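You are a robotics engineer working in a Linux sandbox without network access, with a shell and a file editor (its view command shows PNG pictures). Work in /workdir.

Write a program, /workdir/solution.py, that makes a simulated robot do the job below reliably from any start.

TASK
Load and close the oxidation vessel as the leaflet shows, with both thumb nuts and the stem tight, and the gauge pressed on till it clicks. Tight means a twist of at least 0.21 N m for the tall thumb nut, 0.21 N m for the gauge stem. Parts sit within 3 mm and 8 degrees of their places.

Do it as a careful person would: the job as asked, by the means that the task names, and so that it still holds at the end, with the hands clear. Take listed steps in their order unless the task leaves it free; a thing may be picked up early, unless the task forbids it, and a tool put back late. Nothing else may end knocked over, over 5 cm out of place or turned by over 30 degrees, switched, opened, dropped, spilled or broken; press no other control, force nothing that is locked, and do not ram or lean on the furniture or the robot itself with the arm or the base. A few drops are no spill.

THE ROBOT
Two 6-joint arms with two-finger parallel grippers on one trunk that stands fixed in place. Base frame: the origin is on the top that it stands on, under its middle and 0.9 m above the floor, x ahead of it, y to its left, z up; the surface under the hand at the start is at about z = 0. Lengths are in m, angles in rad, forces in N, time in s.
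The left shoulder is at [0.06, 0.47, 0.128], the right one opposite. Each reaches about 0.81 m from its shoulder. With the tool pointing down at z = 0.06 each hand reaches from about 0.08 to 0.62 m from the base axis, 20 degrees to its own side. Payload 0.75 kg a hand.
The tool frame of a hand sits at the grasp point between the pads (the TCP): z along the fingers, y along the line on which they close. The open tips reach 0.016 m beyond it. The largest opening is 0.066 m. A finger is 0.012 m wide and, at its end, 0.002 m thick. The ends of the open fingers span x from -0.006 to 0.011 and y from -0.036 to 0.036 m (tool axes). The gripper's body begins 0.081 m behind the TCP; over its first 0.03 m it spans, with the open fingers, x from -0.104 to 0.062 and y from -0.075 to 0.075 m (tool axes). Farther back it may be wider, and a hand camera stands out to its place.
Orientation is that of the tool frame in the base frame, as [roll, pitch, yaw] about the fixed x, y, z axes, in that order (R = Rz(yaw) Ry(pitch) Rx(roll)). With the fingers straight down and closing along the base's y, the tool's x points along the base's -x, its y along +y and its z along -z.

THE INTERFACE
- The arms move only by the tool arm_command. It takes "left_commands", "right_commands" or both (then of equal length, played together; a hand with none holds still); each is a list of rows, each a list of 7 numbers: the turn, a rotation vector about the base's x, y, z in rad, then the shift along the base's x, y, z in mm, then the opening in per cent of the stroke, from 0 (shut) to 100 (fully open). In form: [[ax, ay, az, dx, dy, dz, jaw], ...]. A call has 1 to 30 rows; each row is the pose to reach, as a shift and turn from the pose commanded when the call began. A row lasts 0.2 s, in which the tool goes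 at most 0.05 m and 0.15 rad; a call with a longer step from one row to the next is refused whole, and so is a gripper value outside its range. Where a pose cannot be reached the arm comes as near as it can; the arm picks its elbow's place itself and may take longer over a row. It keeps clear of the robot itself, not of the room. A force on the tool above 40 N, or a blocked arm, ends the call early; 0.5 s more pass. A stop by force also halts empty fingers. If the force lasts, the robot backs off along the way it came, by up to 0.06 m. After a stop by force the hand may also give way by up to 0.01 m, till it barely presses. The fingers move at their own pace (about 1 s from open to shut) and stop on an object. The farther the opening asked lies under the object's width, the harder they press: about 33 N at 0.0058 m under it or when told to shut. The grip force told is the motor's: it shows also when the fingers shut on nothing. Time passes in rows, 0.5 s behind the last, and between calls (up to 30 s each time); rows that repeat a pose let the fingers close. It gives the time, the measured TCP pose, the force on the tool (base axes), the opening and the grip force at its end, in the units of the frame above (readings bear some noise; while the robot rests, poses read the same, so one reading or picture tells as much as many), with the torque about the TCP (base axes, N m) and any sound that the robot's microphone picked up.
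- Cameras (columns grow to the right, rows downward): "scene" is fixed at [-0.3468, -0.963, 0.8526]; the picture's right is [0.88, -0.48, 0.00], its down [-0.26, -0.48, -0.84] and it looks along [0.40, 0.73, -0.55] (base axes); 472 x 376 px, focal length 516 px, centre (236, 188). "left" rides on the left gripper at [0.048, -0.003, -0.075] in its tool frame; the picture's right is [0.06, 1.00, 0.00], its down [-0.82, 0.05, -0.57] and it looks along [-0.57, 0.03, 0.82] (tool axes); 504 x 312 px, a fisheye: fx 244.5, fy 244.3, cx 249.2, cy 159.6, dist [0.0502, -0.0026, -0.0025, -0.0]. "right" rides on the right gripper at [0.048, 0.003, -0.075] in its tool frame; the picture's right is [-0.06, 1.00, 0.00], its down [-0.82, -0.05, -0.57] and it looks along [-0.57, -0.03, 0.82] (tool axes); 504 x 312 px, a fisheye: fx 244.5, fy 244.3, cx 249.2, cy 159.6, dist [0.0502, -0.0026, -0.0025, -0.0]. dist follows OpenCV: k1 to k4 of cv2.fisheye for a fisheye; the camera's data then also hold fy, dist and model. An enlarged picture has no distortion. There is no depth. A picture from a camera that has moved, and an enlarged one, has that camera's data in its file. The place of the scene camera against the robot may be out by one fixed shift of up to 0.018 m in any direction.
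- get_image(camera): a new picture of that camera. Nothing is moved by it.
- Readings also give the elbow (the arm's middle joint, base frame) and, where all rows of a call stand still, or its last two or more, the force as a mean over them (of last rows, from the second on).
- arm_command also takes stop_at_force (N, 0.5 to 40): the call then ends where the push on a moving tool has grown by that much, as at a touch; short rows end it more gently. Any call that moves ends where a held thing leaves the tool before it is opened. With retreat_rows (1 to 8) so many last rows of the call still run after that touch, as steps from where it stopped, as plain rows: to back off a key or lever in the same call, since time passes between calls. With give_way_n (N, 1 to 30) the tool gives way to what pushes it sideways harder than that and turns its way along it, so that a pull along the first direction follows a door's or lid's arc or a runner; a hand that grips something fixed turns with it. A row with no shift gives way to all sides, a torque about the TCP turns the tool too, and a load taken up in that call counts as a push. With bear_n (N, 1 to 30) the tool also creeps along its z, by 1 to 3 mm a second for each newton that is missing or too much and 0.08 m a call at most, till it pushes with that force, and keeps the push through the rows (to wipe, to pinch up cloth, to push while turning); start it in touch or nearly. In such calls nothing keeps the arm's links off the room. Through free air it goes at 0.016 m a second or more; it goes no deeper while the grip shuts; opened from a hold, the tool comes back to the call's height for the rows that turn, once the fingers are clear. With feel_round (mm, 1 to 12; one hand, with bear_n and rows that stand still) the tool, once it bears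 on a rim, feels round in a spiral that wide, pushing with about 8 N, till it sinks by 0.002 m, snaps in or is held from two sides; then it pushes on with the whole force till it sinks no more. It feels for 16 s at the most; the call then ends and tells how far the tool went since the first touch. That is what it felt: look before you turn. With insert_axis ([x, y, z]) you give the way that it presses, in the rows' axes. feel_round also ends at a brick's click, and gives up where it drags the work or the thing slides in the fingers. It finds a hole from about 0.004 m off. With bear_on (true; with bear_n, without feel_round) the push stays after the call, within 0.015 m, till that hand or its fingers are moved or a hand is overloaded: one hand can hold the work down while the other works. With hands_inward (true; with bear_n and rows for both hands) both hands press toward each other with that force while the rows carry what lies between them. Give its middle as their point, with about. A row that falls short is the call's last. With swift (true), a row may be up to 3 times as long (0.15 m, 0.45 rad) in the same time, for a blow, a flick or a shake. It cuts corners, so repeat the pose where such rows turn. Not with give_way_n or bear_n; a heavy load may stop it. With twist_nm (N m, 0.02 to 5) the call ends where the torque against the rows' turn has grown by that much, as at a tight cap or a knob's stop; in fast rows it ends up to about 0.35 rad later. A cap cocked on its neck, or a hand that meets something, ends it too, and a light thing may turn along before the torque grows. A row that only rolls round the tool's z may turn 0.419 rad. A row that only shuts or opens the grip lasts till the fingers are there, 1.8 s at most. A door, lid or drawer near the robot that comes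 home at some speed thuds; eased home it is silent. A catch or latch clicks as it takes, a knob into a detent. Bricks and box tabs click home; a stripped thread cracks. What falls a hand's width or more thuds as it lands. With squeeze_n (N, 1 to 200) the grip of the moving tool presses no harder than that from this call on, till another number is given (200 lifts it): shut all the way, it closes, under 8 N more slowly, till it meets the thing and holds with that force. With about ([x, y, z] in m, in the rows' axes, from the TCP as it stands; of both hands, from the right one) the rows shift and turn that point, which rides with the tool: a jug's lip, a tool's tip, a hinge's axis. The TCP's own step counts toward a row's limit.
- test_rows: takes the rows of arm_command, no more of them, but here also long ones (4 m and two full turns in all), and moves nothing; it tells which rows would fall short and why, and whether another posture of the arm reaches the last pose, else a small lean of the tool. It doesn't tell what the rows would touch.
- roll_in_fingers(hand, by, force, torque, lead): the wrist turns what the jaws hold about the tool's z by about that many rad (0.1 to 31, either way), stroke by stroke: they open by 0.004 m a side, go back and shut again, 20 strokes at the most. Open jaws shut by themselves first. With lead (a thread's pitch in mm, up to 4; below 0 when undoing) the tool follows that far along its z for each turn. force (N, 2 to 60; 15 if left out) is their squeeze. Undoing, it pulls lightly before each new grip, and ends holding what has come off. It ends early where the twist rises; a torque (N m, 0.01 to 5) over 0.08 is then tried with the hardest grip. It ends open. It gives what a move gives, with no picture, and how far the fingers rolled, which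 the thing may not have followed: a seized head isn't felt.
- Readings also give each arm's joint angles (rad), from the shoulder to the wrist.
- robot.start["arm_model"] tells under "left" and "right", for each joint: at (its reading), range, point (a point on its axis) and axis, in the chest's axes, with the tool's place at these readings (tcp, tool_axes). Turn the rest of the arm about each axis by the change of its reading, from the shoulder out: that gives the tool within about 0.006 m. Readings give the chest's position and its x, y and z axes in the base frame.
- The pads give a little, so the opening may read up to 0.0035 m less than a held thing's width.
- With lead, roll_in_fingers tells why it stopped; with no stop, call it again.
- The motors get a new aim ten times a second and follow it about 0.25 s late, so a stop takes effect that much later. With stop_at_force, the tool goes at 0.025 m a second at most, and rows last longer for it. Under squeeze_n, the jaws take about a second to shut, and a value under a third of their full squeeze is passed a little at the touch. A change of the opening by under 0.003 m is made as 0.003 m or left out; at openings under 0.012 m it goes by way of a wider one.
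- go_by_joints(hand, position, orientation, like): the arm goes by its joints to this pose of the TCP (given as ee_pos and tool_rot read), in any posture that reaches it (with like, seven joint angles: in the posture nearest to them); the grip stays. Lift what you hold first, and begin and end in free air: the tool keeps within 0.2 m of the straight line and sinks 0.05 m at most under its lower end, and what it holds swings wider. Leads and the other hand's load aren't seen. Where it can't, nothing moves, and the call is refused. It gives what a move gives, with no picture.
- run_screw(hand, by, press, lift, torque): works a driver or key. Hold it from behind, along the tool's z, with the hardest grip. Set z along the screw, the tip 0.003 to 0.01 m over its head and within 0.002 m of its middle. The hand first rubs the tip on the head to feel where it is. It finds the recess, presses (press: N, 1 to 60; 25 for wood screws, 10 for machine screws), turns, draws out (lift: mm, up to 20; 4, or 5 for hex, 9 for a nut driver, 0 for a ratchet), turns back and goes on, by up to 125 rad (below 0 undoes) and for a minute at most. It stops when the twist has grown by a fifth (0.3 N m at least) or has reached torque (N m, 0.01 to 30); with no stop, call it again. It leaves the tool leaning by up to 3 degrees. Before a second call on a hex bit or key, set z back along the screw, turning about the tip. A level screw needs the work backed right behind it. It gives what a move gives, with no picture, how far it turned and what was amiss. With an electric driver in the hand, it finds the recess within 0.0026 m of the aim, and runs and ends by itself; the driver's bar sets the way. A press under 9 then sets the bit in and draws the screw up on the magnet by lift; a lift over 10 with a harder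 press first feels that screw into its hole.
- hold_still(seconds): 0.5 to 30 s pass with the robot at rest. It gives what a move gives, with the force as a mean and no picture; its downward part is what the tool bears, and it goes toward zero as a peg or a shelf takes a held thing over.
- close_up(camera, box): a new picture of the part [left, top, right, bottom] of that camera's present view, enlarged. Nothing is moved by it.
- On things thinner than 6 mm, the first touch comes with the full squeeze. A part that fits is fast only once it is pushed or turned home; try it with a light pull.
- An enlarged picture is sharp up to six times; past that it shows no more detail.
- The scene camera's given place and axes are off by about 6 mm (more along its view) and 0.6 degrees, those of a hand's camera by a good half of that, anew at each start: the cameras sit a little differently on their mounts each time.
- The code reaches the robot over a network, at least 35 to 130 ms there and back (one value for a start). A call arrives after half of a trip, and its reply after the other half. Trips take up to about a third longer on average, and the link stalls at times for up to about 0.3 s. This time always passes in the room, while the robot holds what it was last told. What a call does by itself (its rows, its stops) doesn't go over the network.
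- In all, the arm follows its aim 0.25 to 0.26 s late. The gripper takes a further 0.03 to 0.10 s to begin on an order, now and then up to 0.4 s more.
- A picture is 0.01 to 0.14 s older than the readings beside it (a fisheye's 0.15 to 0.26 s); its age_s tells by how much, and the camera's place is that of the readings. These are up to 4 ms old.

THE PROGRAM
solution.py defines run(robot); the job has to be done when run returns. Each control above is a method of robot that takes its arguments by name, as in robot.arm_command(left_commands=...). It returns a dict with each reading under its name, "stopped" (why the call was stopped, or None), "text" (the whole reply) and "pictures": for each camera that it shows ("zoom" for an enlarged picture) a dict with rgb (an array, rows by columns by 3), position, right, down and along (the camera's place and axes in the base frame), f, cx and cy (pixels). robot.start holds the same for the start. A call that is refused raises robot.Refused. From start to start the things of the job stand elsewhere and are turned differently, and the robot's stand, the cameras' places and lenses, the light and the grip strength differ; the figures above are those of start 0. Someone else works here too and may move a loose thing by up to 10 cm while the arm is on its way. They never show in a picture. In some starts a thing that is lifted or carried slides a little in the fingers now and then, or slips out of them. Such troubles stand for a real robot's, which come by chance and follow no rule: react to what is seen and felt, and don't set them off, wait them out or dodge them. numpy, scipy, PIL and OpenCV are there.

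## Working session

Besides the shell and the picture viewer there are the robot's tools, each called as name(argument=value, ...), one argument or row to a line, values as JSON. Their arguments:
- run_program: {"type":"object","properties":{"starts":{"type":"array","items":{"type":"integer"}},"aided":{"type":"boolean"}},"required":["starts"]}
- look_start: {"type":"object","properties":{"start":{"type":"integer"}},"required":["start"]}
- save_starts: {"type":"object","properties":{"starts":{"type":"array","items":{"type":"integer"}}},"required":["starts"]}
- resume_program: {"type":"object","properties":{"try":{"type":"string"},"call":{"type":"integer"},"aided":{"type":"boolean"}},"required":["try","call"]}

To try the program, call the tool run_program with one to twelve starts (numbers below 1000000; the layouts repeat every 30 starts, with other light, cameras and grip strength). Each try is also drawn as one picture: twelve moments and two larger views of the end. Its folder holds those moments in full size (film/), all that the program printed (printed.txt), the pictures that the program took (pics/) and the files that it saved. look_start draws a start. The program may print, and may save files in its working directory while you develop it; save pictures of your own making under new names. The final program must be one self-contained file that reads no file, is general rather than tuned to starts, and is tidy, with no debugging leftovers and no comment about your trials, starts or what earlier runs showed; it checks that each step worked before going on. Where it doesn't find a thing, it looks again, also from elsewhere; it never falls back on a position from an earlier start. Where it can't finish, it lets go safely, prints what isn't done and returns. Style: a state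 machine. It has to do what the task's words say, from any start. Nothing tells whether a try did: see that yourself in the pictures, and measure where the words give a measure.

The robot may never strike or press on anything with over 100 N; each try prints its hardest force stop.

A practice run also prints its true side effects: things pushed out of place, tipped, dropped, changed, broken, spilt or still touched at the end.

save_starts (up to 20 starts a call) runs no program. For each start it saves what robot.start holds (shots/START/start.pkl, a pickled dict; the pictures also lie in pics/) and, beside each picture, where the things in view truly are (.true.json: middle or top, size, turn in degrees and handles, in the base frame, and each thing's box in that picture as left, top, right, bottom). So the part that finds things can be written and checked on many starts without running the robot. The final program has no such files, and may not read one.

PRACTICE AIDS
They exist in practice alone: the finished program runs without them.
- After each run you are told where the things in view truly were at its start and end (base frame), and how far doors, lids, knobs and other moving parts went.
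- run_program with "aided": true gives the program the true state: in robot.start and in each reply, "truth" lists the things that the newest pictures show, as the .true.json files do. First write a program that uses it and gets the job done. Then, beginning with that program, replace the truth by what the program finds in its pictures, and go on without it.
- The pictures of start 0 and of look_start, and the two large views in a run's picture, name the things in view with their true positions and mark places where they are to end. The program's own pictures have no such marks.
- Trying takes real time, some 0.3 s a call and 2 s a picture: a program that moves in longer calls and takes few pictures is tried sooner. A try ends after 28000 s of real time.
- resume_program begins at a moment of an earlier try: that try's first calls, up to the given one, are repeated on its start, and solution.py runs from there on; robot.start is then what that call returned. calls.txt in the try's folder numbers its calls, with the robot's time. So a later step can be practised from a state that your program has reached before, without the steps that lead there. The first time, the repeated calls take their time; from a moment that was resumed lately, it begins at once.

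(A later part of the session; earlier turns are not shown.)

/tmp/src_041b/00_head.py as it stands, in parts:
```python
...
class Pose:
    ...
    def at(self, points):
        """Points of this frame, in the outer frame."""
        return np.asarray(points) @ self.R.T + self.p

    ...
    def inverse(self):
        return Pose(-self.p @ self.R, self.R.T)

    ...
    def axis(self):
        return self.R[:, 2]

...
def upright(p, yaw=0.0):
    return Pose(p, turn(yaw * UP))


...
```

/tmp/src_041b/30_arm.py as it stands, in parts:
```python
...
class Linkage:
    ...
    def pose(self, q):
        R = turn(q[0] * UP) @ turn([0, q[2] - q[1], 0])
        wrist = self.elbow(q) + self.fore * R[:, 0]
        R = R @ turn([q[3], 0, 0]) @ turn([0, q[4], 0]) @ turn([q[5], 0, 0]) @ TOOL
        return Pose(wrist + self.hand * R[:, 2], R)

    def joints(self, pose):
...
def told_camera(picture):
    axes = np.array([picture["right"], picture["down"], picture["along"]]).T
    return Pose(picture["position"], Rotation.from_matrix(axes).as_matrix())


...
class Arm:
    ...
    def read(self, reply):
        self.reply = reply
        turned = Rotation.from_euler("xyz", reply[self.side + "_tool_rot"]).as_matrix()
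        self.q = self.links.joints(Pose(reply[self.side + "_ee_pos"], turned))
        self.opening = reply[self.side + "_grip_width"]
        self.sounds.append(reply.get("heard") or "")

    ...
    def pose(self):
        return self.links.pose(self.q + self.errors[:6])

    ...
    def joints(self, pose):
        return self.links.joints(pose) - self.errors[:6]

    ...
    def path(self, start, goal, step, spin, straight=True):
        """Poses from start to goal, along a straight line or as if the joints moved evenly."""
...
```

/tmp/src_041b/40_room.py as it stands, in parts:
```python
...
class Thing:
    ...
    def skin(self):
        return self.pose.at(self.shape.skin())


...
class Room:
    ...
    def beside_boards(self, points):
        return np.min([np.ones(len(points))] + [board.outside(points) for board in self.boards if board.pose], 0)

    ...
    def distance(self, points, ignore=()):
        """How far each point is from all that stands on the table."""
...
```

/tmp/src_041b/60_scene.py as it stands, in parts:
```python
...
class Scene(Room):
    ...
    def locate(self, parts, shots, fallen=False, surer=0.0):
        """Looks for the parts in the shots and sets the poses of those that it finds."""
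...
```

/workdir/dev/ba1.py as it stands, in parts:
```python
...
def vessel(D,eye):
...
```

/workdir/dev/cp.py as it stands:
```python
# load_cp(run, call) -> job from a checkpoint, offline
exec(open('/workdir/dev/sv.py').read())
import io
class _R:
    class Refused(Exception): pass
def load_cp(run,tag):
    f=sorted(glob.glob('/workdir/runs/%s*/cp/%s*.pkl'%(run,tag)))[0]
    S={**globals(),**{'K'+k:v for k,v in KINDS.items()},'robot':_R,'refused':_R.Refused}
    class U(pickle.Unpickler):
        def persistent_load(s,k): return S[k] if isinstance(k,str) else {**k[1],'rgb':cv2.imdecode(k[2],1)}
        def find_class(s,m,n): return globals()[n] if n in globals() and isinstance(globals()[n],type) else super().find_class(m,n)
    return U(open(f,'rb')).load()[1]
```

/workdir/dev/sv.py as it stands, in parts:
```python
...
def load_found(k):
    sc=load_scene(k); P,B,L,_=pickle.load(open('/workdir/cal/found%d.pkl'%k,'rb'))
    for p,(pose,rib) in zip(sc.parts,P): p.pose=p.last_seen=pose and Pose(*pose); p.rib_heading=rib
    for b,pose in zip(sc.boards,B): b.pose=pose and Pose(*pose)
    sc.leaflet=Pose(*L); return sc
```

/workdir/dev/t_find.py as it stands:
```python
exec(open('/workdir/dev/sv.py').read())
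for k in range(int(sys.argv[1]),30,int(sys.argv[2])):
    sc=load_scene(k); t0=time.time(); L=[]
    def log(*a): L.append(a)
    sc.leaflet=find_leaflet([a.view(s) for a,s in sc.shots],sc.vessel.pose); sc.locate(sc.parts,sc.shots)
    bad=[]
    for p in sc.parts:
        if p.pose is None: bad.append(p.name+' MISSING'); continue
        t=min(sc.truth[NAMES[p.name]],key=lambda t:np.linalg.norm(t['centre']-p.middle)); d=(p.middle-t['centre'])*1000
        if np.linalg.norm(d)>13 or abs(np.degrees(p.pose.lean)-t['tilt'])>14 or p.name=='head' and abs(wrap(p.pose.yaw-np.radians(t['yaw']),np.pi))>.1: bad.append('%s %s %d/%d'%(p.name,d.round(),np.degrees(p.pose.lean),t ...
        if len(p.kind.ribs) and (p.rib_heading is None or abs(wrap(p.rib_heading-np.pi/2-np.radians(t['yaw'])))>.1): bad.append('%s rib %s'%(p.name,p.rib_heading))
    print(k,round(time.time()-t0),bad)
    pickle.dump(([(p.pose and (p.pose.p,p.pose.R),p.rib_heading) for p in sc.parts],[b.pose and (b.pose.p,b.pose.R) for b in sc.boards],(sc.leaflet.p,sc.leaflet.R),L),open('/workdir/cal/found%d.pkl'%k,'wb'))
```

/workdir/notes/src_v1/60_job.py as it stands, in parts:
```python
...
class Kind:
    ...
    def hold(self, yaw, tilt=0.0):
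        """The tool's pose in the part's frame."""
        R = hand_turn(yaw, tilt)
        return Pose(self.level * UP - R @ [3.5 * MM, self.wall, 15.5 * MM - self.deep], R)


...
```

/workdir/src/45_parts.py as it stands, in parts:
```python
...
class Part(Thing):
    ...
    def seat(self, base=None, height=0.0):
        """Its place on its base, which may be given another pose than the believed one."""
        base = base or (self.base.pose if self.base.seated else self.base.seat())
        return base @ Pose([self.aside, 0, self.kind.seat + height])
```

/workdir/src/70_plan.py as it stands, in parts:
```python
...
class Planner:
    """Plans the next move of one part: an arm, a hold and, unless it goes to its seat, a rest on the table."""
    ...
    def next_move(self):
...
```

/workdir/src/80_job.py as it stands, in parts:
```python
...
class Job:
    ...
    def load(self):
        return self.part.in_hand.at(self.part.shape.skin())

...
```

```bash
cd /workdir && export OMP_NUM_THREADS=1 OPENBLAS_NUM_THREADS=1 && cat > dev/t_refind.py <<'EOF'
# t_refind.py RUN cp side calls... : replays find's near looks
exec(open('/workdir/dev/cp.py').read())
def log(*a): print('  ',*a)
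R=sorted(glob.glob('/workdir/runs/%s*'%sys.argv[1]))[-1]
C=[l.split()[0] for l in open(R+'/calls.txt') if 'close_up' in l]; F=sorted(glob.glob(R+'/pics/*_zoom.png'),key=lambda f:int(os.path.basename(f).split('_')[0])); M=dict(zip(C,F))
job=load_cp(sys.argv[1],sys.argv[2]); arm=job.arms[sys.argv[3]=='right']; shots=[]
for n in sys.argv[4:]:
    p=json.load(open(M[n][:-3]+'json')); p['rgb']=cv2.imread(M[n])[:,:,::-1].copy()
    shots.append((arm,(p,arm.links.joints(told_camera(p)@arm.told_mount.inverse()),.066)))
    job.part.pose=None; t0=time.time(); job.scene.locate([job.part],shots,fallen=True,surer=.13); print(n,round(time.time()-t0,1),job.part.pose and (job.part.middle,np.degrees(job.part.pose.lean)))
EOF
python3 dev/t_refind.py 041_start110 0455_find left 457 459 462 464 467 & python3 dev/t_refind.py 041_start110 0494_find right 496 498 500 502 > /tmp/o2; wait; cat /tmp/o2
```

```text
     candidates [np.float64(0.6), np.float64(0.02)]
   located nut 0.6 [ 0.1398 -0.0255  0.0177] 0.0
457 0.7 (array([ 0.1398, -0.0255,  0.0177]), np.float64(0.06465062253830531))
     candidates [np.float64(0.62), np.float64(0.03)]
   located nut 0.62 [ 0.14   -0.0254  0.0176] 0.0
459 1.0 (array([ 0.14  , -0.0254,  0.0176]), np.float64(0.06104924263589473))
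     candidates [np.float64(0.62), np.float64(0.12), np.float64(0.03), np.float64(0.01)]
   located nut 0.62 [ 0.1334 -0.0246  0.017 ] 0.0
462 1.7 (array([ 0.1334, -0.0246,  0.017 ]), np.float64(0.08450267084379699))
     candidates [np.float64(0.47), np.float64(0.09), np.float64(0.05), np.float64(0.03), np.float64(0.03), np.float64(0.03)]
   located nut 0.47 [ 0.1334 -0.0246  0.017 ] 0.0
464 2.5 (array([ 0.1334, -0.0246,  0.017 ]), np.float64(0.08450267083948394))
     candidates [np.float64(0.47), np.float64(0.09), np.float64(0.05), np.float64(0.04), np.float64(0.04), np.float64(0.03)]
   located nut 0.47 [ 0.1334 -0.0246  0.017 ] 0.0
467 3.0 (array([ 0.1334, -0.0246,  0.017 ]), np.float64(0.08450267083948394))
     candidates [np.float64(0.03), np.float64(0.03)]
496 0.5 None
     candidates [np.float64(0.47), np.float64(0.03), np.float64(0.03), np.float64(0.03)]
   located nut 0.47 [ 0.1407 -0.0252  0.0169] 0.0
498 1.0 (array([ 0.1407, -0.0252,  0.0169]), np.float64(0.08655303928547307))
     candidates [np.float64(0.48), np.float64(0.03), np.float64(0.03), np.float64(0.03)]
   located nut 0.48 [ 0.1406 -0.0249  0.0165] 0.0
500 1.4 (array([ 0.1406, -0.0249,  0.0165]), np.float64(0.08739840583680945))
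     candidates [np.float64(0.47), np.float64(0.03), np.float64(0.03), np.float64(0.03)]
   located nut 0.47 [ 0.1404 -0.0246  0.0165] 0.0
502 1.9 (array([ 0.1404, -0.0246,  0.0165]), np.float64(0.0867226278930185))
```

```bash
cd /workdir && export OMP_NUM_THREADS=1 OPENBLAS_NUM_THREADS=1 && (python3 dev/t_find.py 0 1 > /tmp/tfind.txt 2>&1 &) ; cat runs/041_start109/printed.txt; grep -n "TROUBLE" runs/041_start109/log.txt | cut -c1-200; n=$(grep "TROUBLE screw" runs/041_start109/log.txt | sed 's/^\[\([0-9]*\).*/\1/'); W=190 dev/lg 041_start109 $((n-22)) $((n+75)) "   approach| f[0-9]*_" | head -90
```

```text
check: the ring is not home
insert: the gasket does not go in
screw: the stem is not in the hand
The vessel is loaded and closed.
274:[182 338] TROUBLE check the ring is not home [([0.29, 0.22, 0.097], 14, 0.086, -71.0)]
775:[554 965] TROUBLE insert the gasket does not go in [([0.289, 0.219, 0.141], 6, 0.139, -62.0)]
878:[619 1087] TROUBLE screw the stem is not in the hand [([0.29, 0.22, 0.168], 0, 0.138, 66.0)]
[599 1052] grasp miss [0.01 -0.05 61.03] 0.0615
[601 1054] grasp depth [0.47 1.11 1.6 ]
[603 1055] grasp depth [-0.54 0.79 -1.2 ]
[603 1055] TRUTH reach stem [([0.463, 0.37, 0.031], 0, 0.0, 81.0)]
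[603 1055] STATE lift stem left
[604 1057] closed 0.027 33.2
[606 1058] held 0.027 [-0.07 -0.11 10.07] [0.18 -0.9 0.15]
[606 1058] STATE carry stem left
[607 1065] STATE align stem left
[608 1065] miss [-1.89 1.09 -8.49] [-0.69 -0.12 0. ]
[611 1071] miss [-0.44 0.31 0.13] [-0.42 -0.49 -0. ]
[611 1071] STATE insert stem left
[613 1074] lowered [0.2 0.18 6.81] wanted 6.0 0.5017 [-2.0, 2.1, 12.3]
[613 1074] TRUTH insert stem [([0.29, 0.22, 0.17], 0, 0.14, 174.0)]
[613 1074] STATE screw stem left
[614 1078] stroke 3.2442 0.0117 [292.02 224.64 158.97] 0.0269 [-1.8, 2.4, 11.6] [-96.0]
[619 1087] STOP arm_command stopped in row 13 (left hand): the held thing left the tool; the commanded pose is now the measured one
[619 1087] NOTE arm_command stopped in row 13 (left hand) the held thing left the tool; the commanded pose is now the measured one
[619 1087] stroke 2.5217 0.0201 [292.14 224.46 170.32] 0.0169 [0.1, 1.0, -0.3] [66.0]
[619 1087] TROUBLE screw the stem is not in the hand [([0.29, 0.22, 0.168], 0, 0.138, 66.0)]
[619 1087] STATE recover stem left
[622 1091] STATE check stem left
[623 1091] inspect stem 0.5764 True [0.08 -0.28 5.4 ] 0.5741
[623 1091] TRUTH check stem [([0.29, 0.22, 0.168], 0, 0.138, 66.0)]
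[623 1091] STATE plan stem left
[623 1091] PLAN 0.98 left (27.6, 10, 4) tilt 0 [-0.78 1.42 1.67 -0.09 1.33 -2.16] None
[623 1091] STATE reach stem left
[631 1113] grasp miss [-2.01 -0.29 62.41] 0.0615
[633 1117] grasp miss [-0.58 -0.25 61.67] 0.0615
[635 1120] grasp depth [-1.07 -1.1 -2.83]
[637 1122] grasp depth [0.5 -1.97 -0.58]
[637 1122] TRUTH reach stem [([0.29, 0.22, 0.168], 0, 0.138, 66.0)]
[637 1122] STATE tighten stem left
[639 1131] stroke 2.1538 0.1001 [293.45 221.82 155.41] 0.027 [1.9, -5.4, -3.0] [-67.0]
[640 1137] stroke 1.7867 0.0954 [288.58 225. 155.65] 0.0272 [-1.7, 1.0, 1.9] [160.0]
[641 1138] stroke 1.765 0.0361 [288.6 225.49 155.59] 0.0272 [-1.3, 0.6, 0.9] [152.0]
[646 1150] stroke 1.3965 0.1004 [291.27 225.02 156.74] 0.0269 [-0.9, -0.7, -0.1] [23.0]
[647 1157] stroke 1.0294 0.0799 [291.9 224.87 156.68] 0.027 [0.2, -0.3, -0.1] [-109.0]
[648 1159] stroke 0.9396 0.0183 [292.01 224.56 156.68] 0.027 [2.0, -2.6, -0.9] [-142.0]
[653 1171] stroke 0.5712 0.04 [292.15 224.48 154.22] 0.027 [1.0, -2.0, 2.1] [89.0]
[654 1178] stroke 0.2042 0.0892 [291.27 224.54 153.49] 0.0272 [0.5, -0.9, 3.7] [-44.0]
[655 1179] stroke 0.1505 0.0384 [291.28 224.72 153.42] 0.0272 [-0.6, -1.7, 5.9] [-63.0]
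[656 1180] stroke 0.126 0.0584 [291.26 224.73 153.3 ] 0.0272 [-0.4, -1.9, 7.3] [-72.0]
[661 1188] stroke 0.103 0.0517 [291.38 227.07 158.81] 0.0272 [0.5, 0.0, -0.3] [-70.0]
[662 1188] stroke 0.0793 0.0917 [291.86 226.76 158.9 ] 0.0272 [-0.6, -1.0, -1.2] [-79.0]
[663 1190] stroke 0.0562 0.0315 [292.14 226.76 158.89] 0.0272 [3.1, -2.0, -3.1] [-87.0]
[664 1190] stroke 0.0311 0.1016 [292.62 226.98 158.87] 0.0272 [2.3, -2.8, -2.0] [-96.0]
[665 1191] stroke 0.0076 0.0812 [292.9 226.78 158.96] 0.0272 [2.4, -1.8, -3.4] [-104.0]
[666 1192] stroke -0.0169 0.0809 [293.15 226.61 158.99] 0.0272 [3.0, -3.8, -5.1] [-113.0]
[667 1193] stroke -0.0402 0.1005 [293.44 226.39 159. ] 0.0272 [4.1, -4.0, -3.2] [-121.0]
[668 1194] stroke -0.0648 0.1207 [293.61 226.2 158.87] 0.0272 [4.4, -3.1, -1.6] [-130.0]
[669 1195] stroke -0.0884 0.1104 [293.39 225.92 158.93] 0.0272 [4.2, -3.9, -4.3] [-139.0]
[670 1196] stroke -0.1128 0.1198 [293.48 225.61 158.83] 0.0272 [2.8, -3.2, -7.4] [-147.0]
[671 1197] stroke -0.1368 0.1001 [294.07 225.19 158.84] 0.0272 [4.6, -7.1, -7.3] [-156.0]
[672 1198] stroke -0.1605 0.1196 [294.06 224.9 158.81] 0.0272 [4.8, -6.1, -10.3] [-165.0]
[673 1199] stroke -0.1842 0.1086 [293.86 224.52 158.77] 0.0272 [3.9, -4.3, -8.3] [-173.0]
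[674 1200] stroke -0.208 0.1078 [293.75 224.24 158.83] 0.0272 [2.6, -5.3, -9.1] [178.0]
[675 1201] stroke -0.2308 0.2274 [293.46 224.02 158.95] 0.0272 [4.9, -7.4, -4.7] [171.0]
[676 1202] stroke -0.255 0.1457 [291.73 224.88 159.33] 0.0272 [1.6, -2.5, -3.3] [170.0]
[677 1203] stroke -0.278 0.2757 [290.67 225.73 159.4 ] 0.0269 [0.0, -0.9, -0.5] [169.0]
[678 1204] stroke -0.302 0.294 [289.94 226.86 159.73] 0.0269 [-0.6, -0.9, -3.6] [167.0]
[679 1205] stroke -0.3249 0.2811 [289.34 228.78 159.62] 0.0262 [-3.7, 3.1, -3.2] [167.0]
[679 1205] STATE release stem left
[682 1209] STATE check stem left
[683 1209] inspect stem 0.5102 True [0.27 0.12 1.95] 0.3067
[683 1209] TRUTH check stem [([0.29, 0.22, 0.164], 0, 0.134, 167.0)]
[683 1209] STATE plan stem left
[683 1209] PLAN 0.98 left (27.6, 10, 4) tilt 0 [-0.78 1.42 1.67 -0.09 1.33 -2.16] None
[683 1209] STATE reach stem left
[688 1223] grasp miss [-0.3 -0.49 59.85] 0.0615
[690 1226] grasp depth [-1.2 -2.5 -0.22]
[690 1226] TRUTH reach stem [([0.29, 0.22, 0.164], 0, 0.134, 167.0)]
[690 1226] STATE tighten stem left
[692 1229] stroke -0.0221 0.1897 [292.53 227.61 154.78] 0.027 [2.1, 0.0, 1.2] [167.0]
[693 1230] stroke -0.0444 0.4099 [293.01 227.74 154.65] 0.027 [0.3, 0.3, 1.8] [165.0]
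[694 1231] stroke -0.0694 0.2502 [293.1 227.12 153.94] 0.0272 [0.2, 0.9, 1.3] [164.0]
```

```bash
cd /workdir && cat dev/tight.py; python3 dev/tight.py 41 stem | cut -c1-220 | tail -30; W=190 dev/lg 041_start109 694 715 "   approach| f[0-9]*_" | head -20
```

```text
import re,glob,sys,os,numpy as np
for R in sorted(glob.glob('/workdir/runs/0%s_start*'%sys.argv[1])):
    if not os.path.exists(R+'/log.txt'): continue
    L=open(R+'/log.txt').read()
    for m in re.finditer(r'\[(\d+) \d+\] STATE tighten (\w+) (\w+)\n(.*?)\n[^\n]*STATE',L,re.S):
        if len(sys.argv)>2 and m[2]!=sys.argv[2]: continue
        rows=re.findall(r'stroke (\S+) (\S+) \[(.*?)\] (\S+) \[.*?\] \[(.*?)\]',m[4])
        if not rows: continue
        P=np.array([r[2].split() for r in rows],float); w=np.linalg.norm(P[:,:2]-P[0,:2],axis=1)
        Y=[[float(v) for v in r[4].split(',') if v] for r in rows]
        n=min(map(len,Y)); y=np.degrees(np.unwrap(np.radians(np.array([v[:n] for v in Y])),axis=0)) if n else np.zeros((len(rows),1))
        y=y[0]-y; y=y[:,abs(y[-1]).argmax()]
        k=max(0,len(rows)-8)
        print(os.path.basename(R)[2:].replace('_start','/'),m[2][0],len(rows),'|',' '.join('%02.0f'%(100*float(r[1])) for r in rows[k:]),'|',' '.join('%.0f'%(v-y[-1]) for v in y[k:]),'| w',' '.join('%.0f'%v for v in w[k:]), '| o %.1f'%(1000*(float(rows[-1][3])-float(rows[0][3]))))
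1/102 s 12 | 12 14 28 26 35 40 27 33 | -23 -14 -7 -4 -3 0 0 0 | w 2 3 3 4 4 4 4 4 | o -0.4
1/102 s 3 | 11 39 18 | 0 0 0 | w 0 1 3 | o 0.0
1/103 s 11 | 12 19 19 28 43 27 33 35 | -19 -11 -6 -4 0 0 0 0 | w 1 1 1 2 2 2 2 2 | o 0.0
1/103 s 6 | 29 21 41 27 31 32 | -1 -1 0 0 0 0 | w 0 0 1 2 2 2 | o 0.0
1/104 s 10 | 11 09 14 10 21 31 09 35 | -43 -35 -26 -17 -9 -2 -2 0 | w 1 1 2 2 2 3 3 3 | o -0.4
1/104 s 4 | 12 29 36 26 | -1 -1 0 0 | w 0 1 2 4 | o 0.4
1/105 s 10 | 08 10 09 13 32 13 38 32 | -35 -27 -18 -10 -3 -3 -1 0 | w 0 0 0 0 0 1 0 1 | o 0.0
1/105 s 5 | 28 31 21 43 35 | -1 -1 0 0 0 | w 0 2 2 4 4 | o 0.2
1/106 s 9 | 06 05 09 17 32 22 40 29 | -36 -28 -19 -11 -4 -4 -1 0 | w 0 1 1 1 2 2 3 3 | o 0.0
1/106 s 4 | 36 19 38 31 | 0 0 0 0 | w 0 1 3 4 | o 0.0
1/107 s 8 | 11 04 13 07 16 32 45 34 | -46 -38 -29 -21 -12 -5 -1 0 | w 0 1 1 2 2 3 3 4 | o 0.2
1/107 s 5 | 18 49 29 31 37 | -1 -1 -1 0 0 | w 0 2 2 4 5 | o 0.0
1/108 s 11 | 09 09 12 25 24 31 44 21 | -31 -23 -15 -6 -3 -3 0 0 | w 1 1 2 2 2 2 3 4 | o -0.4
1/108 s 7 | 13 42 27 27 45 25 35 | -1 -1 0 0 0 0 0 | w 0 0 0 1 2 3 2 | o 0.0
1/109 s 29 | 12 11 11 23 15 28 29 28 | -28 -20 -11 -4 -3 -2 0 0 | w 3 3 2 2 4 5 6 8 | o -0.8
1/109 s 7 | 19 41 25 19 35 19 34 | -3 -1 0 0 0 0 0 | w 0 0 1 1 2 2 3 | o -0.1
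1/110 s 10 | 08 10 11 29 37 23 48 35 | -34 -25 -16 -8 -3 -2 -1 0 | w 1 1 1 1 2 2 2 2 | o 0.4
1/110 s 4 | 37 38 21 46 | 0 0 0 0 | w 0 1 2 3 | o 0.0
1/111 s 11 | 11 11 29 30 17 41 26 25 | -21 -13 -4 -2 -1 0 0 0 | w 1 1 2 3 2 2 3 4 | o -0.4
1/111 s 3 | 36 28 22 | -1 0 0 | w 0 2 4 | o -0.4
1/112 s 9 | 11 12 12 26 30 18 46 30 | -31 -23 -14 -6 -2 -2 0 0 | w 0 1 1 1 2 2 2 2 | o 0.3
1/112 s 5 | 31 23 51 29 37 | -1 0 0 0 0 | w 0 1 2 2 3 | o -0.3
[694 1231] stroke -0.0694 0.2502 [293.1 227.12 153.94] 0.0272 [0.2, 0.9, 1.3] [164.0]
[695 1232] stroke -0.0938 0.1901 [293.46 226.54 153.69] 0.027 [1.9, -0.8, 1.3] [164.0]
[696 1233] stroke -0.117 0.3495 [293.03 225.85 153.83] 0.0272 [-0.2, 0.0, 0.3] [164.0]
[697 1234] stroke -0.1415 0.19 [292.91 225.46 153.8 ] 0.0272 [2.9, -2.0, 4.7] [164.0]
[698 1235] stroke -0.1649 0.3393 [291.42 224.78 153.75] 0.0269 [0.1, -1.2, 2.7] [164.0]
[698 1235] STATE release stem left
[701 1239] STATE check stem left
[702 1239] inspect stem 0.5532 True [-0.04 0.23 2.03] 0.1066
[702 1239] TRUTH check stem [([0.29, 0.22, 0.164], 0, 0.134, 164.0)]
[702 1239] STATE plan gauge left
[702 1239] PLAN 0.87 left (52, 29, 6) tilt 0 [-1.44 0.67 0.94 -0.09 1.3 -1.78] None
[702 1239] STATE reach gauge left
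[709 1255] grasp miss [0.73 1.17 23.49] 0.022
[711 1257] grasp depth [0.13 0.53 0.35]
[711 1257] TRUTH reach gauge [([0.108, -0.064, 0.02], 0, 0.0, 144.0)]
[711 1257] STATE lift gauge left
[712 1259] closed 0.0505 32.8
[714 1260] held 0.0504 [3.89 -0.18 9.58] [-1.34 0.61 0.27]
[714 1260] STATE carry gauge left
[715 1267] STATE align gauge left
```

```bash
cd /workdir && n=$(grep "TROUBLE reach" runs/041_start112/log.txt | sed 's/^\[\([0-9]*\).*/\1/' | head -1); cat runs/041_start112/printed.txt; W=190 dev/lg 041_start112 $((n-22)) $((n+25)) "   approach| f[0-9]*_" | head -50
```

```text
check: the ring is not home
reach: the fingers do not get round the ring
The vessel is loaded and closed.
[175 358] miss [-2.46 2.2 -14.11] [0.07 0.07 0. ]
[179 367] miss [-0.37 0.6 1.62] [0.43 0.21 0. ]
[182 373] miss [0.06 0.67 0.45] [0.3 -0.28 0. ]
[182 373] STATE insert ring left
[184 375] lowered [-0.27 -1.84 22.1 ] wanted 21.5 0.5067 [0.6, -0.2, 1.2]
[184 375] TRUTH insert ring [([0.24, 0.068, 0.113], 1, 0.11, -82.0)]
[184 375] STATE release ring left
[187 379] STATE check ring left
[188 379] inspect ring 0.6349 True [0.55 1.4 14.51] 29.9
[188 379] inspect spring 0.5718 True [-0.35 0.2 -0.44] 0.7366
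[188 379] TROUBLE check the ring is not home [([0.24, 0.069, 0.105], 22, 0.088, -80.0)]
[188 379] STATE recover ring left
[188 379] STATE plan ring left
[188 379] PLAN 1.00 left (51, 3, 0) tilt 0 [-1.16 1.03 1.31 0.05 1.32 0.42] None
[188 379] STATE reach ring left
[193 390] grasp miss [1.16 0.31 27.13] 0.0275
[195 392] grasp depth [3.97 -0.09 15.09]
[197 394] grasp depth [3.95 -0.16 14.57]
[197 394] TROUBLE reach the fingers do not get round the ring [([0.24, 0.067, 0.102], 26, 0.085, -75.0)]
[197 394] STATE recover ring left
[199 397] big miss left [-2.5 7.6 -24.7] [3.1 1.6 0.2] q0 [-1.17 1.05 1.31 0.05 1.28 0.43] q [-1.16 1.06 1.25 0.05 1.42 0.43] dq [3. -27. 42. -3. -9. 1.]
[200 398] STATE check ring left
[201 398] inspect ring 0.5948 True [0.42 0.7 12.27] 25.586
[201 398] inspect spring 0.6271 True [0.37 0.99 -0.62] 0.2804
[201 398] TRUTH check ring [([0.24, 0.07, 0.102], 25, 0.087, -66.0)]
[201 398] STATE plan ring left
[201 398] PLAN 1.00 left (51, 3, 0) tilt 0 [-1.16 1.03 1.31 0.05 1.32 1.5 ] None
[201 398] STATE reach ring left
[206 408] grasp miss [0.87 -0.16 24.78] 0.0275
[208 410] grasp depth [0.79 1.51 0.39]
[208 410] TRUTH reach ring [([0.241, 0.069, 0.09], 0, 0.088, -62.0)]
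[208 410] STATE press ring left
[209 414] PRESS 5 [-0.3, 2.4, 9.0] [250.16 66.41 107.23] [([0.241, 0.069, 0.09], 0, 0.088, -62.0)]
[212 417] STATE check ring left
[213 417] inspect ring 0.7983 True [0.11 -0.51 -0.52] 0.7281
[213 417] inspect spring 0.598 True [-0.06 0.21 -0.79] 0.7585
[213 417] TRUTH check ring [([0.241, 0.069, 0.09], 0, 0.088, -62.0)]
[213 417] STATE plan head left
[213 417] PLAN 0.53 left (56, 26, 10) tilt 15 [-1.17 0.5 0.67 -0.12 1.21 -2.48] None
[213 417] STATE reach head left
[220 436] grasp miss [0.73 -0.94 37.23] 0.0412
[222 438] grasp depth [0.5 -3.47 4.19]
```

```bash
cd /workdir && cat runs/041_start111/printed.txt; n=$(grep "TROUBLE check the washer" runs/041_start111/log.txt | sed 's/^\[\([0-9]*\).*/\1/' | head -1);  W=190 dev/lg 041_start111 $((n-70)) $((n+25)) "   approach| f[0-9]*_|candidates" | head -50; cat /tmp/tfind.txt
```

```text
check: the washer is not on its seat
reach: the nut is not where it was
insert: the gasket does not go in
The vessel is loaded and closed.
[202 382] closed 0.0058 13.3
[204 383] held 0.0058 [3.2 26.76 13.11] [-0.73 -0.09 -0.26]
[204 383] STATE carry ring left
[206 392] STATE align ring left
[207 392] miss [-1.65 0.35 -14.92] [-0.13 0.14 -0. ]
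[209 396] miss [0.88 0.62 0.04] [-0.07 0.04 0. ]
[211 399] miss [0.38 -0.1 1.49] [0.33 0.11 0. ]
[211 399] STATE insert ring left
[213 401] lowered [-0.64 -0.27 23.89] wanted 21.8269 0.283 [0.7, 0.2, 1.4]
[213 401] TRUTH insert ring [([0.289, 0.02, 0.114], 0, 0.112, 97.0)]
[213 401] STATE release ring left
[216 406] STATE check ring left
[217 406] inspect ring 0.7727 True [-0.82 -0.46 -0.73] 0.3234
[217 406] inspect spring 0.4699 True [-0.53 0.29 0.38] 0.5169
[217 406] TRUTH check ring [([0.291, 0.019, 0.09], 0, 0.088, 96.0)]
[217 406] STATE plan head left
[218 412] PLAN 0.52 right (56, 26, 10) tilt 0 [0.51 1.39 2.11 -0.03 0.83 0.16] None
[218 412] STATE reach head right
[224 423] grasp miss [-0.44 -1. 40.95] 0.0408
[226 426] grasp depth [-0.42 -1.12 1.25]
[226 426] TRUTH reach head [([0.309, -0.339, 0.025], 0, 0.0, -72.0)]
[226 426] STATE lift head right
[227 427] closed 0.0558 26.2
[229 429] held 0.0558 [2.43 -0.1 6.18] [-0.34 -0.36 0.02]
[229 429] STATE carry head right
[231 438] STATE align head right
[232 438] miss [-2.84 -1.92 -9.81] [0.98 -1.13 0.89]
[234 443] miss [-0.23 0.18 -1.38] [-0.15 0.05 0.25]
[234 443] STATE insert head right
[236 446] lowered [0.28 -0.4 8.24] wanted 9.0 0.1814 [3.6, 9.4, -3.5]
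[238 449] lowered [0.01 -0.62 1.47] wanted 0.0 0.3677 [3.3, 8.0, 0.1]
[238 449] TRUTH insert head [([0.29, 0.02, 0.117], 1, 0.092, 90.0)]
[238 449] STATE release head right
[241 455] STATE check head right
[242 455] inspect head 0.7097 True [-0.11 -0.32 0.8 ] 0.4884
[242 455] TRUTH check head [([0.291, 0.02, 0.117], 0, 0.092, 90.0)]
[242 455] STATE plan washer right
[243 462] PLAN 0.44 left (20, 1, 3.5) tilt 0 [-0.9 1.18 1.82 -0.01 0.89 -0.93] None
[243 462] STATE reach washer left
[249 474] grasp miss [0.68 -0.03 10.81] 0.0105
[251 475] grasp depth [0.8 -0.68 0.27]
[251 475] TRUTH reach washer [([0.285, 0.188, 0.017], 0, 0.016, -84.0), ([0.29, 0.138, 0.017], 0, 0.016, -84.0)]
[251 475] STATE lift washer left
[252 477] closed 0.0191 18.2
[254 478] held 0.0191 [3.13 0.29 11.1 ] [0.24 -0.19 0.3 ]
[254 478] STATE carry washer left
[255 484] STATE align washer left
[256 484] miss [-1.24 -0.38 -6.55] [-0.76 -0.37 -0. ]
[258 487] miss [-0.03 1.74 2.37] [7.18 2.45 0. ]
[260 491] miss [0.48 0.76 0.42] [-0.34 -0.13 0. ]
```

```bash
cd /workdir && W=190 dev/lg 041_start111 258 290 "   approach|candidates" | head -60 | cut -c1-170; cat /tmp/tfind.txt
```

```text
[258 487] f174_WASHER q 0.46 n 133 p [283.6 85.4 115.4] d [0.1 -0.1 -0. ] lean 0.1
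[258 487] f175_WASHER q 0.58 n 133 p [284.7 83.6 112.2] d [1.1 -1.9 -3.3] lean 7.6
[258 487] f176_mix q 0.57 n 520 p [284. 23.2 -0.4] d [0.4 -0.1 0. ] lean 0.5
[258 487] miss [-0.03 1.74 2.37] [7.18 2.45 0. ]
[260 491] f177_WASHER q 0.54 n 141 p [283.9 84.5 114. ] d [0.1 -0. -0.4] lean 0.4
[260 491] f178_WASHER q 0.63 n 138 p [283.2 85.5 115.9] d [-0.6 0.7 1.7] lean 3.4
[260 491] f179_mix q 0.59 n 478 p [283.8 23.3 -0.6] d [-0.2 0. -0.2] lean 0.4
[260 491] miss [0.48 0.76 0.42] [-0.34 -0.13 0. ]
[264 500] f180_WASHER q 0.53 n 142 p [284.3 85. 114.8] d [0. -0.1 -0.3] lean 0.4
[264 500] f181_WASHER q 0.58 n 139 p [283.6 86.2 117.1] d [-0.6 0.8 2.2] lean 3.3
[264 500] f182_mix q 0.59 n 473 p [283.8 22.8 -0.6] d [-0.1 -0.4 -0.1] lean 0.4
[264 500] miss [-0.04 -0.08 -0.45] [-0.2 -0.31 -0. ]
[264 500] STATE insert washer left
[266 502] f183_WASHER q 0.74 n 106 p [284.4 85.6 104.4] d [0. 0. -0.2] lean 0.7
[266 502] f184_mix q 0.59 n 437 p [284.2 23.4 -0.7] d [0.4 0.6 -0.1] lean 0.4
[266 502] lowered [-0.03 0.11 5.18] wanted 3.5 0.6745 [1.5, -0.1, 5.1]
[266 502] TRUTH insert washer [([0.289, 0.084, 0.111], 5, 0.11, -160.0), ([0.29, 0.139, 0.017], 0, 0.016, -84.0)]
[266 502] STATE release washer left
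[269 506] STATE check washer left
[270 506] f185_mix q 0.52 n 918 p [284.2 23.2 -0.2] d [0.1 -0.2 0.5] lean 0.5
[270 506] f186_WASHER q 0.40 n 162 p [284.8 84.4 101. ] d [0.2 -0.9 1.2] lean 0.4
[270 506] f187_WASHER q 0.74 n 177 p [284.5 84.8 105. ] d [-0.6 0.1 -1.3] lean 44.0
[270 506] inspect washer 0.7383 True [-0.46 0.26 5.22] 44.2268
[270 506] TRUTH check washer [([0.289, 0.083, 0.108], 44, 0.099, -156.0), ([0.29, 0.139, 0.017], 0, 0.016, -84.0)]
[270 506] STATE revisit washer left
[271 510] STATE check washer left
[272 510] f188_mix q 0.51 n 807 p [284.3 22.8 -1.1] d [0.4 -0.7 -1.1] lean 0.3
[272 510] f189_WASHER q 0.49 n 203 p [284.4 82.9 99.2] d [-0.3 -1.8 0.2] lean 0.4
[272 510] f190_WASHER q 0.72 n 194 p [284.5 84.8 105. ] d [-0.6 0.6 -0.5] lean 43.9
[272 510] inspect washer 0.7186 True [0.01 0.23 6.01] 44.0998
[272 510] TROUBLE check the washer is not on its seat [([0.289, 0.083, 0.108], 44, 0.099, -156.0), ([0.29, 0.139, 0.017], 0, 0.016, -84.0)]
[272 510] STATE recover washer left
[272 510] STATE plan washer left
[272 510] PLAN 0.36 left (20, 1, 1) tilt 15 [-1.06 1.34 1.78 0.04 0.58 -0.05] None
[272 510] STATE reach washer left
[275 517] f191_WASHER q 0.86 n 174 p [284. 85.2 105.4] d [0. -0.2 -0.6] lean 44.2
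[277 520] f192_WASHER q 0.79 n 287 p [283.8 85.2 105. ] d [-0.2 -0. -0.4] lean 43.0
[277 520] grasp miss [-0.83 0.25 10.31] 0.0105
[279 521] f193_WASHER q 0.75 n 343 p [284. 85.4 105.6] d [0.2 0.2 0.6] lean 43.8
[279 521] grasp depth [-0.38 1.16 0.55]
[280 522] TRUTH reach washer [([0.289, 0.083, 0.108], 44, 0.099, -156.0), ([0.29, 0.139, 0.017], 0, 0.016, -84.0)]
[280 522] STATE lift washer left
[281 524] closed 0.0187 17.9
[283 525] f194_WASHER q 0.60 n 371 p [284. 84.8 146.4] d [1. -0.6 0.3] lean 42.3
[283 525] f195_WASHER q 0.72 n 367 p [283.2 85.8 147. ] d [-0. 0.7 2.1] lean 33.7
[283 525] held 0.0187 [-3.08 0.52 12.16] [0.62 1.55 -0.24]
[283 525] STATE carry washer left
[284 530] STATE align washer left
[285 530] f196_WASHER q 0.61 n 153 p [285.1 83.7 123.5] d [0.1 -0.2 -1.1] lean 0.4
[285 530] f197_WASHER q 0.67 n 149 p [285.2 83.9 124.3] d [0.1 -0.3 0.3] lean 5.7
[285 530] f198_mix q 0.53 n 391 p [283.9 22.8 -0.5] d [0.2 -0.6 -0.5] lean 0.5
[285 530] miss [-0.49 1.08 -8.96] [-0.34 0.22 -0. ]
[288 536] f199_WASHER q 0.65 n 141 p [284.7 85.3 114.7] d [0.1 -0.1 -0.1] lean 0.7
[288 536] f200_mix q 0.55 n 351 p [283.7 22.9 -0.5] d [-0.1 0.1 -0. ] lean 0.6
[288 536] miss [-0.2 -0.4 -0.23] [-0.65 0.08 -0. ]
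[288 536] STATE insert washer left
[290 538] f201_WASHER q 0.63 n 111 p [285. 84.2 104.1] d [-0.1 -0.5 -0.5] lean 1.2
[290 538] f202_WASHER q 0.68 n 110 p [285. 84.4 104.5] d [-0.2 -0.6 0.5] lean 3.9
[290 538] f203_mix q 0.57 n 338 p [283.9 23. -0.6] d [0.3 0. -0.1] lean 0.6
[290 538] lowered [0.27 -0.74 4.65] wanted 3.8381 1.1984 [0.9, 0.2, 1.3]
```

```bash
cd /workdir && cat dev/show.py; python3 dev/show.py 041_start111 4 380 174 177 180 183r 183 201r 201 199; cat /tmp/tfind.txt
```

```text
# show.py RUN cols width fit-numbers...  : overlays of logged fits
exec(open('/workdir/dev/lib.py').read())
def load_fit(f):
    d=pickle.load(open(f,'rb')); c=d['centre']+.5
    v=View(dict(rgb=cv2.imdecode(d['png'],1),f=d['f'],cx=c[0],cy=c[1]),Pose(*d['camera'])); v.free=np.unpackbits(d['free']).reshape(504,504)
    d['view']=v; d['S']=Shape(*d['bodies']); d['O']=[(Shape(*b),Pose(*p)) for b,p in d['others']]; d['G']=[Pose(*g) for g in d['guesses']]; d['P']=Pose(*d['pose'])
    return d
def rundir(r): return sorted(glob.glob('/workdir/runs/%s*'%r))[-1]
if __name__=='__main__':
    R=rundir(sys.argv[1]); ims=[]
    for n in sys.argv[4:]:
        raw=n.endswith('r'); ds=[load_fit(glob.glob(R+'/fits/f%03d_*'%int(k))[0]) for k in n.rstrip('r').split('+')]
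        sc=max(1,int(sys.argv[3])/504)
        im=overlay(ds[0]['view'],[] if raw else [(d['S'],d['P'],d['O']) for d in ds],sc,gamma=.85)
        cv2.putText(im,'%s q%.2f'%(n,ds[0]['quality']),(5,20),0,.7,(0,0,255),2); ims.append(im)
    mont(ims,'/workdir/view/m.png',int(sys.argv[2]),w=int(sys.argv[3]))
```

View /workdir/view/m.png

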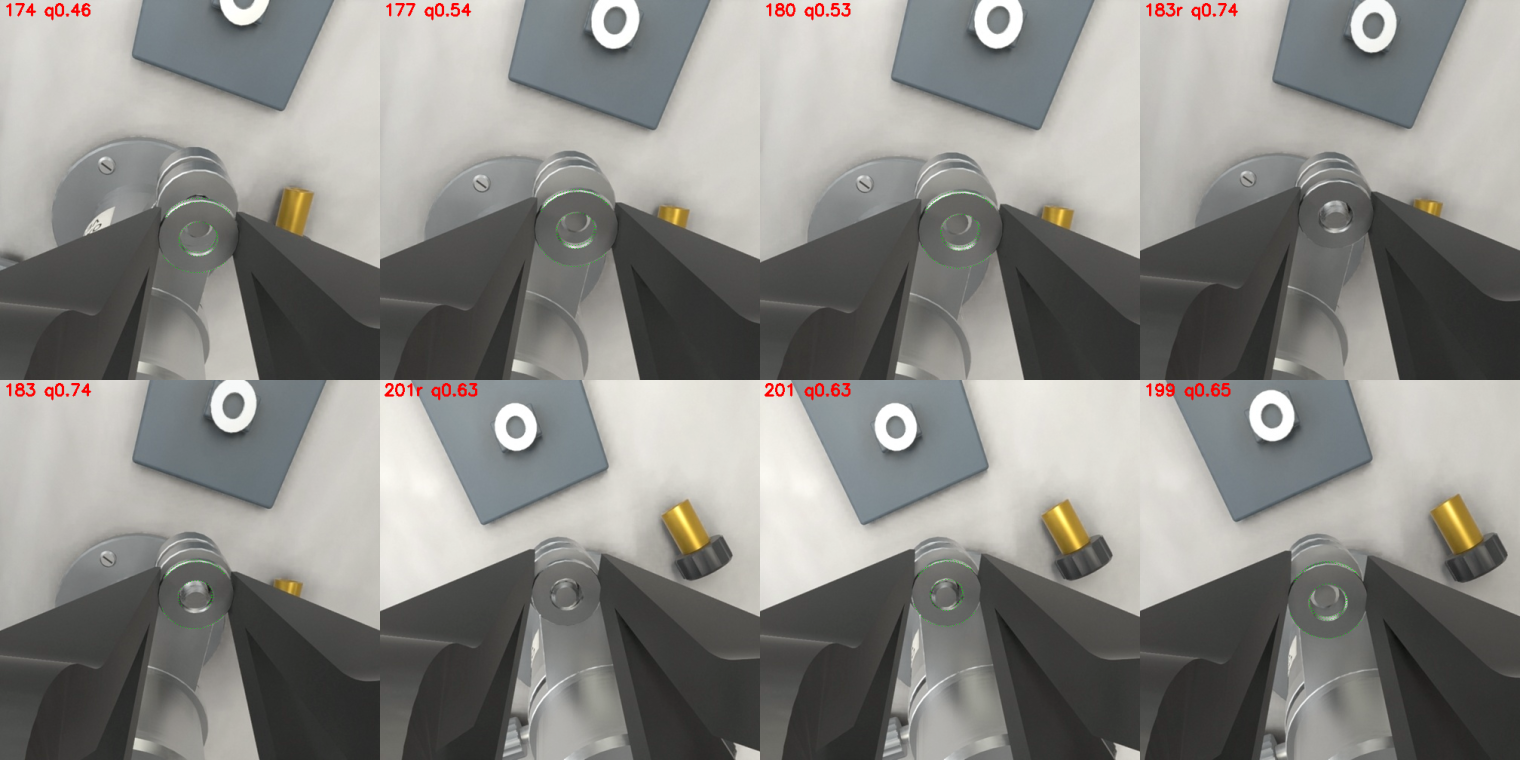

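```bash
cd /workdir && for r in runs/03[4-9]_* runs/04*_*; do [ -f $r/log.txt ] && grep -H "TROUBLE" $r/log.txt | grep "not in the hand\|held thing left\|not seen in" | sed -e 's/runs.//' -e 's/.log.txt//' | cut -c1-150; done | head -60; cat /tmp/tfind.txt
```

```text
039_start59:[112 245] TROUBLE align the coil is not in the hand [([0.407, 0.105, 0.023], 97, -0.002, 138.0)]
039_start60:[312 586] TROUBLE set_down the right arm was stopped: stopped in row 1 (right hand): the held thing left the tool; the commanded pose is n
039_start67:[94 200] TROUBLE carry the left arm was stopped: stopped in row 5 (left hand): the held thing left the tool; the commanded pose is now the
039_start68:[301 558] TROUBLE set_down the right arm was stopped: stopped in row 9 (right hand): the held thing left the tool; the commanded pose is n
039_start68:[600 1048] TROUBLE lift the nut is not in the hand [([0.34, -0.092, 0.12], 0, 0.1, 179.0), ([0.34, 0.032, 0.126], 0, 0.106, 179.0)]
039_start68:[627 1088] TROUBLE lift the nut is not in the hand [([0.34, -0.092, 0.12], 0, 0.1, -180.0), ([0.34, 0.032, 0.126], 0, 0.106, 179.0)]
039_start68:[655 1135] TROUBLE lift the nut is not in the hand [([0.34, -0.092, 0.12], 0, 0.1, -180.0), ([0.34, 0.032, 0.126], 0, 0.106, 179.0)]
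040_start100:[122 286] TROUBLE lift the coil is not in the hand [([0.385, 0.067, 0.037], 0, 0.0, 57.0)]
040_start101:[89 199] TROUBLE lift the coil is not in the hand [([0.456, 0.077, 0.019], 90, -0.004, -41.0)]
040_start90:[95 215] TROUBLE lift the coil is not seen in the hand [([0.306, 0.176, 0.022], 88, -0.001, -175.0)]
040_start90:[97 221] TROUBLE align the coil is not in the hand [([0.305, 0.17, 0.019], 90, -0.003, 174.0)]
040_start90:[251 502] TROUBLE carry the left arm was stopped: stopped in row 7 (left hand): the held thing left the tool; the commanded pose is now th
040_start91:[211 420] TROUBLE carry the right arm was stopped: stopped in row 5 (right hand): the held thing left the tool; the commanded pose is now 
040_start92:[945 1875] TROUBLE tighten the stem is not in the hand [([0.29, 0.019, 0.164], 0, 0.134, -41.0)]
040_start93:[651 1255] TROUBLE tighten the stem is not in the hand [([0.34, -0.031, 0.164], 0, 0.134, -160.0)]
040_start96:[610 1119] TROUBLE set_down the left arm was stopped: stopped in row 5 (left hand): the held thing left the tool; the commanded pose is no
040_start98:[446 860] TROUBLE carry the right arm was stopped: stopped in row 5 (right hand): the held thing left the tool; the commanded pose is now 
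040_start99:[586 1092] TROUBLE carry the left arm was stopped: stopped in row 1 (left hand): the held thing left the tool; the commanded pose is now t
041_start109:[619 1087] TROUBLE screw the stem is not in the hand [([0.29, 0.22, 0.168], 0, 0.138, 66.0)]
041_start110:[173 334] TROUBLE lift the spring is not in the hand [([0.065, 0.168, 0.008], 0, 0.0, 178.0)]
041_start110:[452 836] TROUBLE lift the nut is not in the hand [([0.246, -0.082, 0.012], 77, -0.006, -68.0), ([0.139, -0.024, 0.02], 0, 0.0, -29.0)]
```

```bash
cd /workdir && export OMP_NUM_THREADS=1 OPENBLAS_NUM_THREADS=1 && timeout 560 python3 dev/mock.py - 23 29 22 2>&1 | cut -c1-300; cat /tmp/tfind.txt
```

```text
== 23 The vessel is loaded and closed.
   sim 865 s, 392 moves, 155 pics, cpu 35
== 29 The vessel is loaded and closed.
   sim 883 s, 406 moves, 160 pics, cpu 32
== 22 [way set_down stem 0.005 ] The vessel is loaded and closed.
   sim 925 s, 411 moves, 160 pics, cpu 36
```

```bash
cd /workdir && export OMP_NUM_THREADS=1 OPENBLAS_NUM_THREADS=1 && (python3 dev/mock.py 0 2 > /tmp/mock0.txt 2>&1 &) ; while pgrep -f t_find.py >/dev/null; do sleep 5; done; cat /tmp/tfind.txt; (python3 dev/mock.py 1 2 > /tmp/mock1.txt 2>&1 &)
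```

```text
0 15 []
1 17 ['nut [-0. -0. -3.] 76/60']
2 17 []
3 16 []
4 18 []
5 17 []
6 17 []
7 15 []
8 17 []
9 18 []
10 19 ['liner MISSING']
11 15 []
12 16 []
13 17 []
14 15 ['coil [-14.  -2.  -4.] 1/0']
15 17 []
16 18 []
17 21 []
18 21 []
19 19 []
20 18 []
21 17 []
22 19 ['head [13.  1. -1.] 0/0', 'nut [14. -2. -5.] 89/96', 'gasket [13.  0. -1.] 0/0']
23 20 []
24 21 []
25 20 []
26 19 []
27 19 []
28 17 []
29 19 []
```

```bash
cd /workdir && cat > dev/fuzz2.py <<'EOF'
# planner only: parts fallen at random between their place and the vessel.  fuzz2.py first step trials [names]
exec(open('/workdir/dev/sv.py').read())
first,step,trials=map(int,sys.argv[1:4]); names=sys.argv[4].split(',') if len(sys.argv)>4 else None
GAP=float(os.environ.get('GAP',0.002))
stats=collections.defaultdict(collections.Counter)
for k in range(first,30,step):
    rng=np.random.default_rng(k+int(os.environ.get('SEED',0))*100)
    sc=load_found(k); sc.vessel.pose=upright(sc.vessel.pose.p,np.pi/2); sc.seen=sc.vessel.pose
    for i,part in enumerate(sc.parts):
        home=part.pose
        for t in range(trials if home and (not names or part.name in names) and i not in(7,9) else 0):
            leans=sorted({round(np.degrees(r.lean)) for r in part.kind.fallen}); lean=leans[rng.integers(len(leans))]
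            rest=next(r for r in part.kind.fallen if round(np.degrees(r.lean))==lean)
            for _ in range(200):
                s=rng.uniform(0,1); at=(home.p*s+sc.vessel.pose.p*(1-s)+rng.normal(0,.05,3))*[1,1,0]
                pose=upright(at,rng.uniform(0,7))@rest
                sk=pose.at(part.shape.skin())
                if sc.distance(sk,[part]).min()>GAP and sc.beside_boards(sk).min()>GAP: break
            part.pose,part.rests,part.failures=pose,0,[]; steps=[]; busy=sc.arms[0]; gap=min(sc.distance(sk,[part]).min(),sc.beside_boards(sk).min())
            for n in range(7):
                m=Planner(sc,part,busy).next_move()
                steps.append('%s %.2f t%.0f%s'%(m.arm.side[0],m.score,np.degrees(m.hold.tilt),'R%.0f'%np.degrees(m.rest.lean) if m.rest else '') if m.score>0 else 'NONE')
                if m.score<=0 and len(part.failures)<1: part.failures+=[(None,None)]*3; continue
                if m.score<=0 or not m.rest: break
                part.pose=m.rest; part.rests+=1; busy=m.arm
            ok=m.score>0 and not m.rest
            stats[part.name,lean]['ok' if ok else 'BAD']+=1
            if not ok or os.environ.get('ALL'):
                print('BAD' if not ok else 'ok ',k,part.name,lean,pose.at(part.shape.middle).round(3),'gap %.0f'%(gap*1000),'head %.0f'%np.degrees(np.arctan2(*pose.axis[1::-1])),'vessel',sc.vessel.pose.p[:2].round(2),steps,flush=True)
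                if not ok: pickle.dump((k,i,pose.p,pose.R),open('/tmp/fz_%d_%s_%d.pkl'%(k,part.name,t),'wb'))
        part.seated=True; part.pose=part.seat()
for key in sorted(stats): print(key,dict(stats[key]))
EOF
while pgrep -f mock.py >/dev/null; do sleep 5; done; cat /tmp/mock0.txt /tmp/mock1.txt | grep -v "^   sim" | cut -c1-200
```

```text
== 0 The vessel is loaded and closed.
== 2 [way carry cover 0.005 ] The vessel is loaded and closed.
== 4 The vessel is loaded and closed.
== 6 The vessel is loaded and closed.
== 8 The vessel is loaded and closed.
== 10 [way set_down nut 0.005 ] The vessel is loaded and closed.
== 12 The vessel is loaded and closed.
== 14 The vessel is loaded and closed.
== 16 The vessel is loaded and closed.
== 18 [way carry liner 0.005 ] The vessel is loaded and closed.
== 20 The vessel is loaded and closed.
== 22 [way set_down stem 0.005 ] The vessel is loaded and closed.
== 24 The vessel is loaded and closed.
== 26 The vessel is loaded and closed.
== 28 The vessel is loaded and closed.
== 1 The vessel is loaded and closed.
== 3 The vessel is loaded and closed.
== 5 The vessel is loaded and closed.
== 7 The vessel is loaded and closed.
== 9 The vessel is loaded and closed.
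== 11 [way carry gauge 0.005 ] The vessel is loaded and closed.
== 13 The vessel is loaded and closed.
== 15 The vessel is loaded and closed.
== 17 [way set_down stem 0.005 ] The vessel is loaded and closed.
== 19 The vessel is loaded and closed.
== 21 [way set_down stem 0.005 ] The vessel is loaded and closed.
== 23 The vessel is loaded and closed.
== 25 [way set_down stem 0.0 ] The vessel is loaded and closed.
== 27 The vessel is loaded and closed.
== 29 The vessel is loaded and closed.
```

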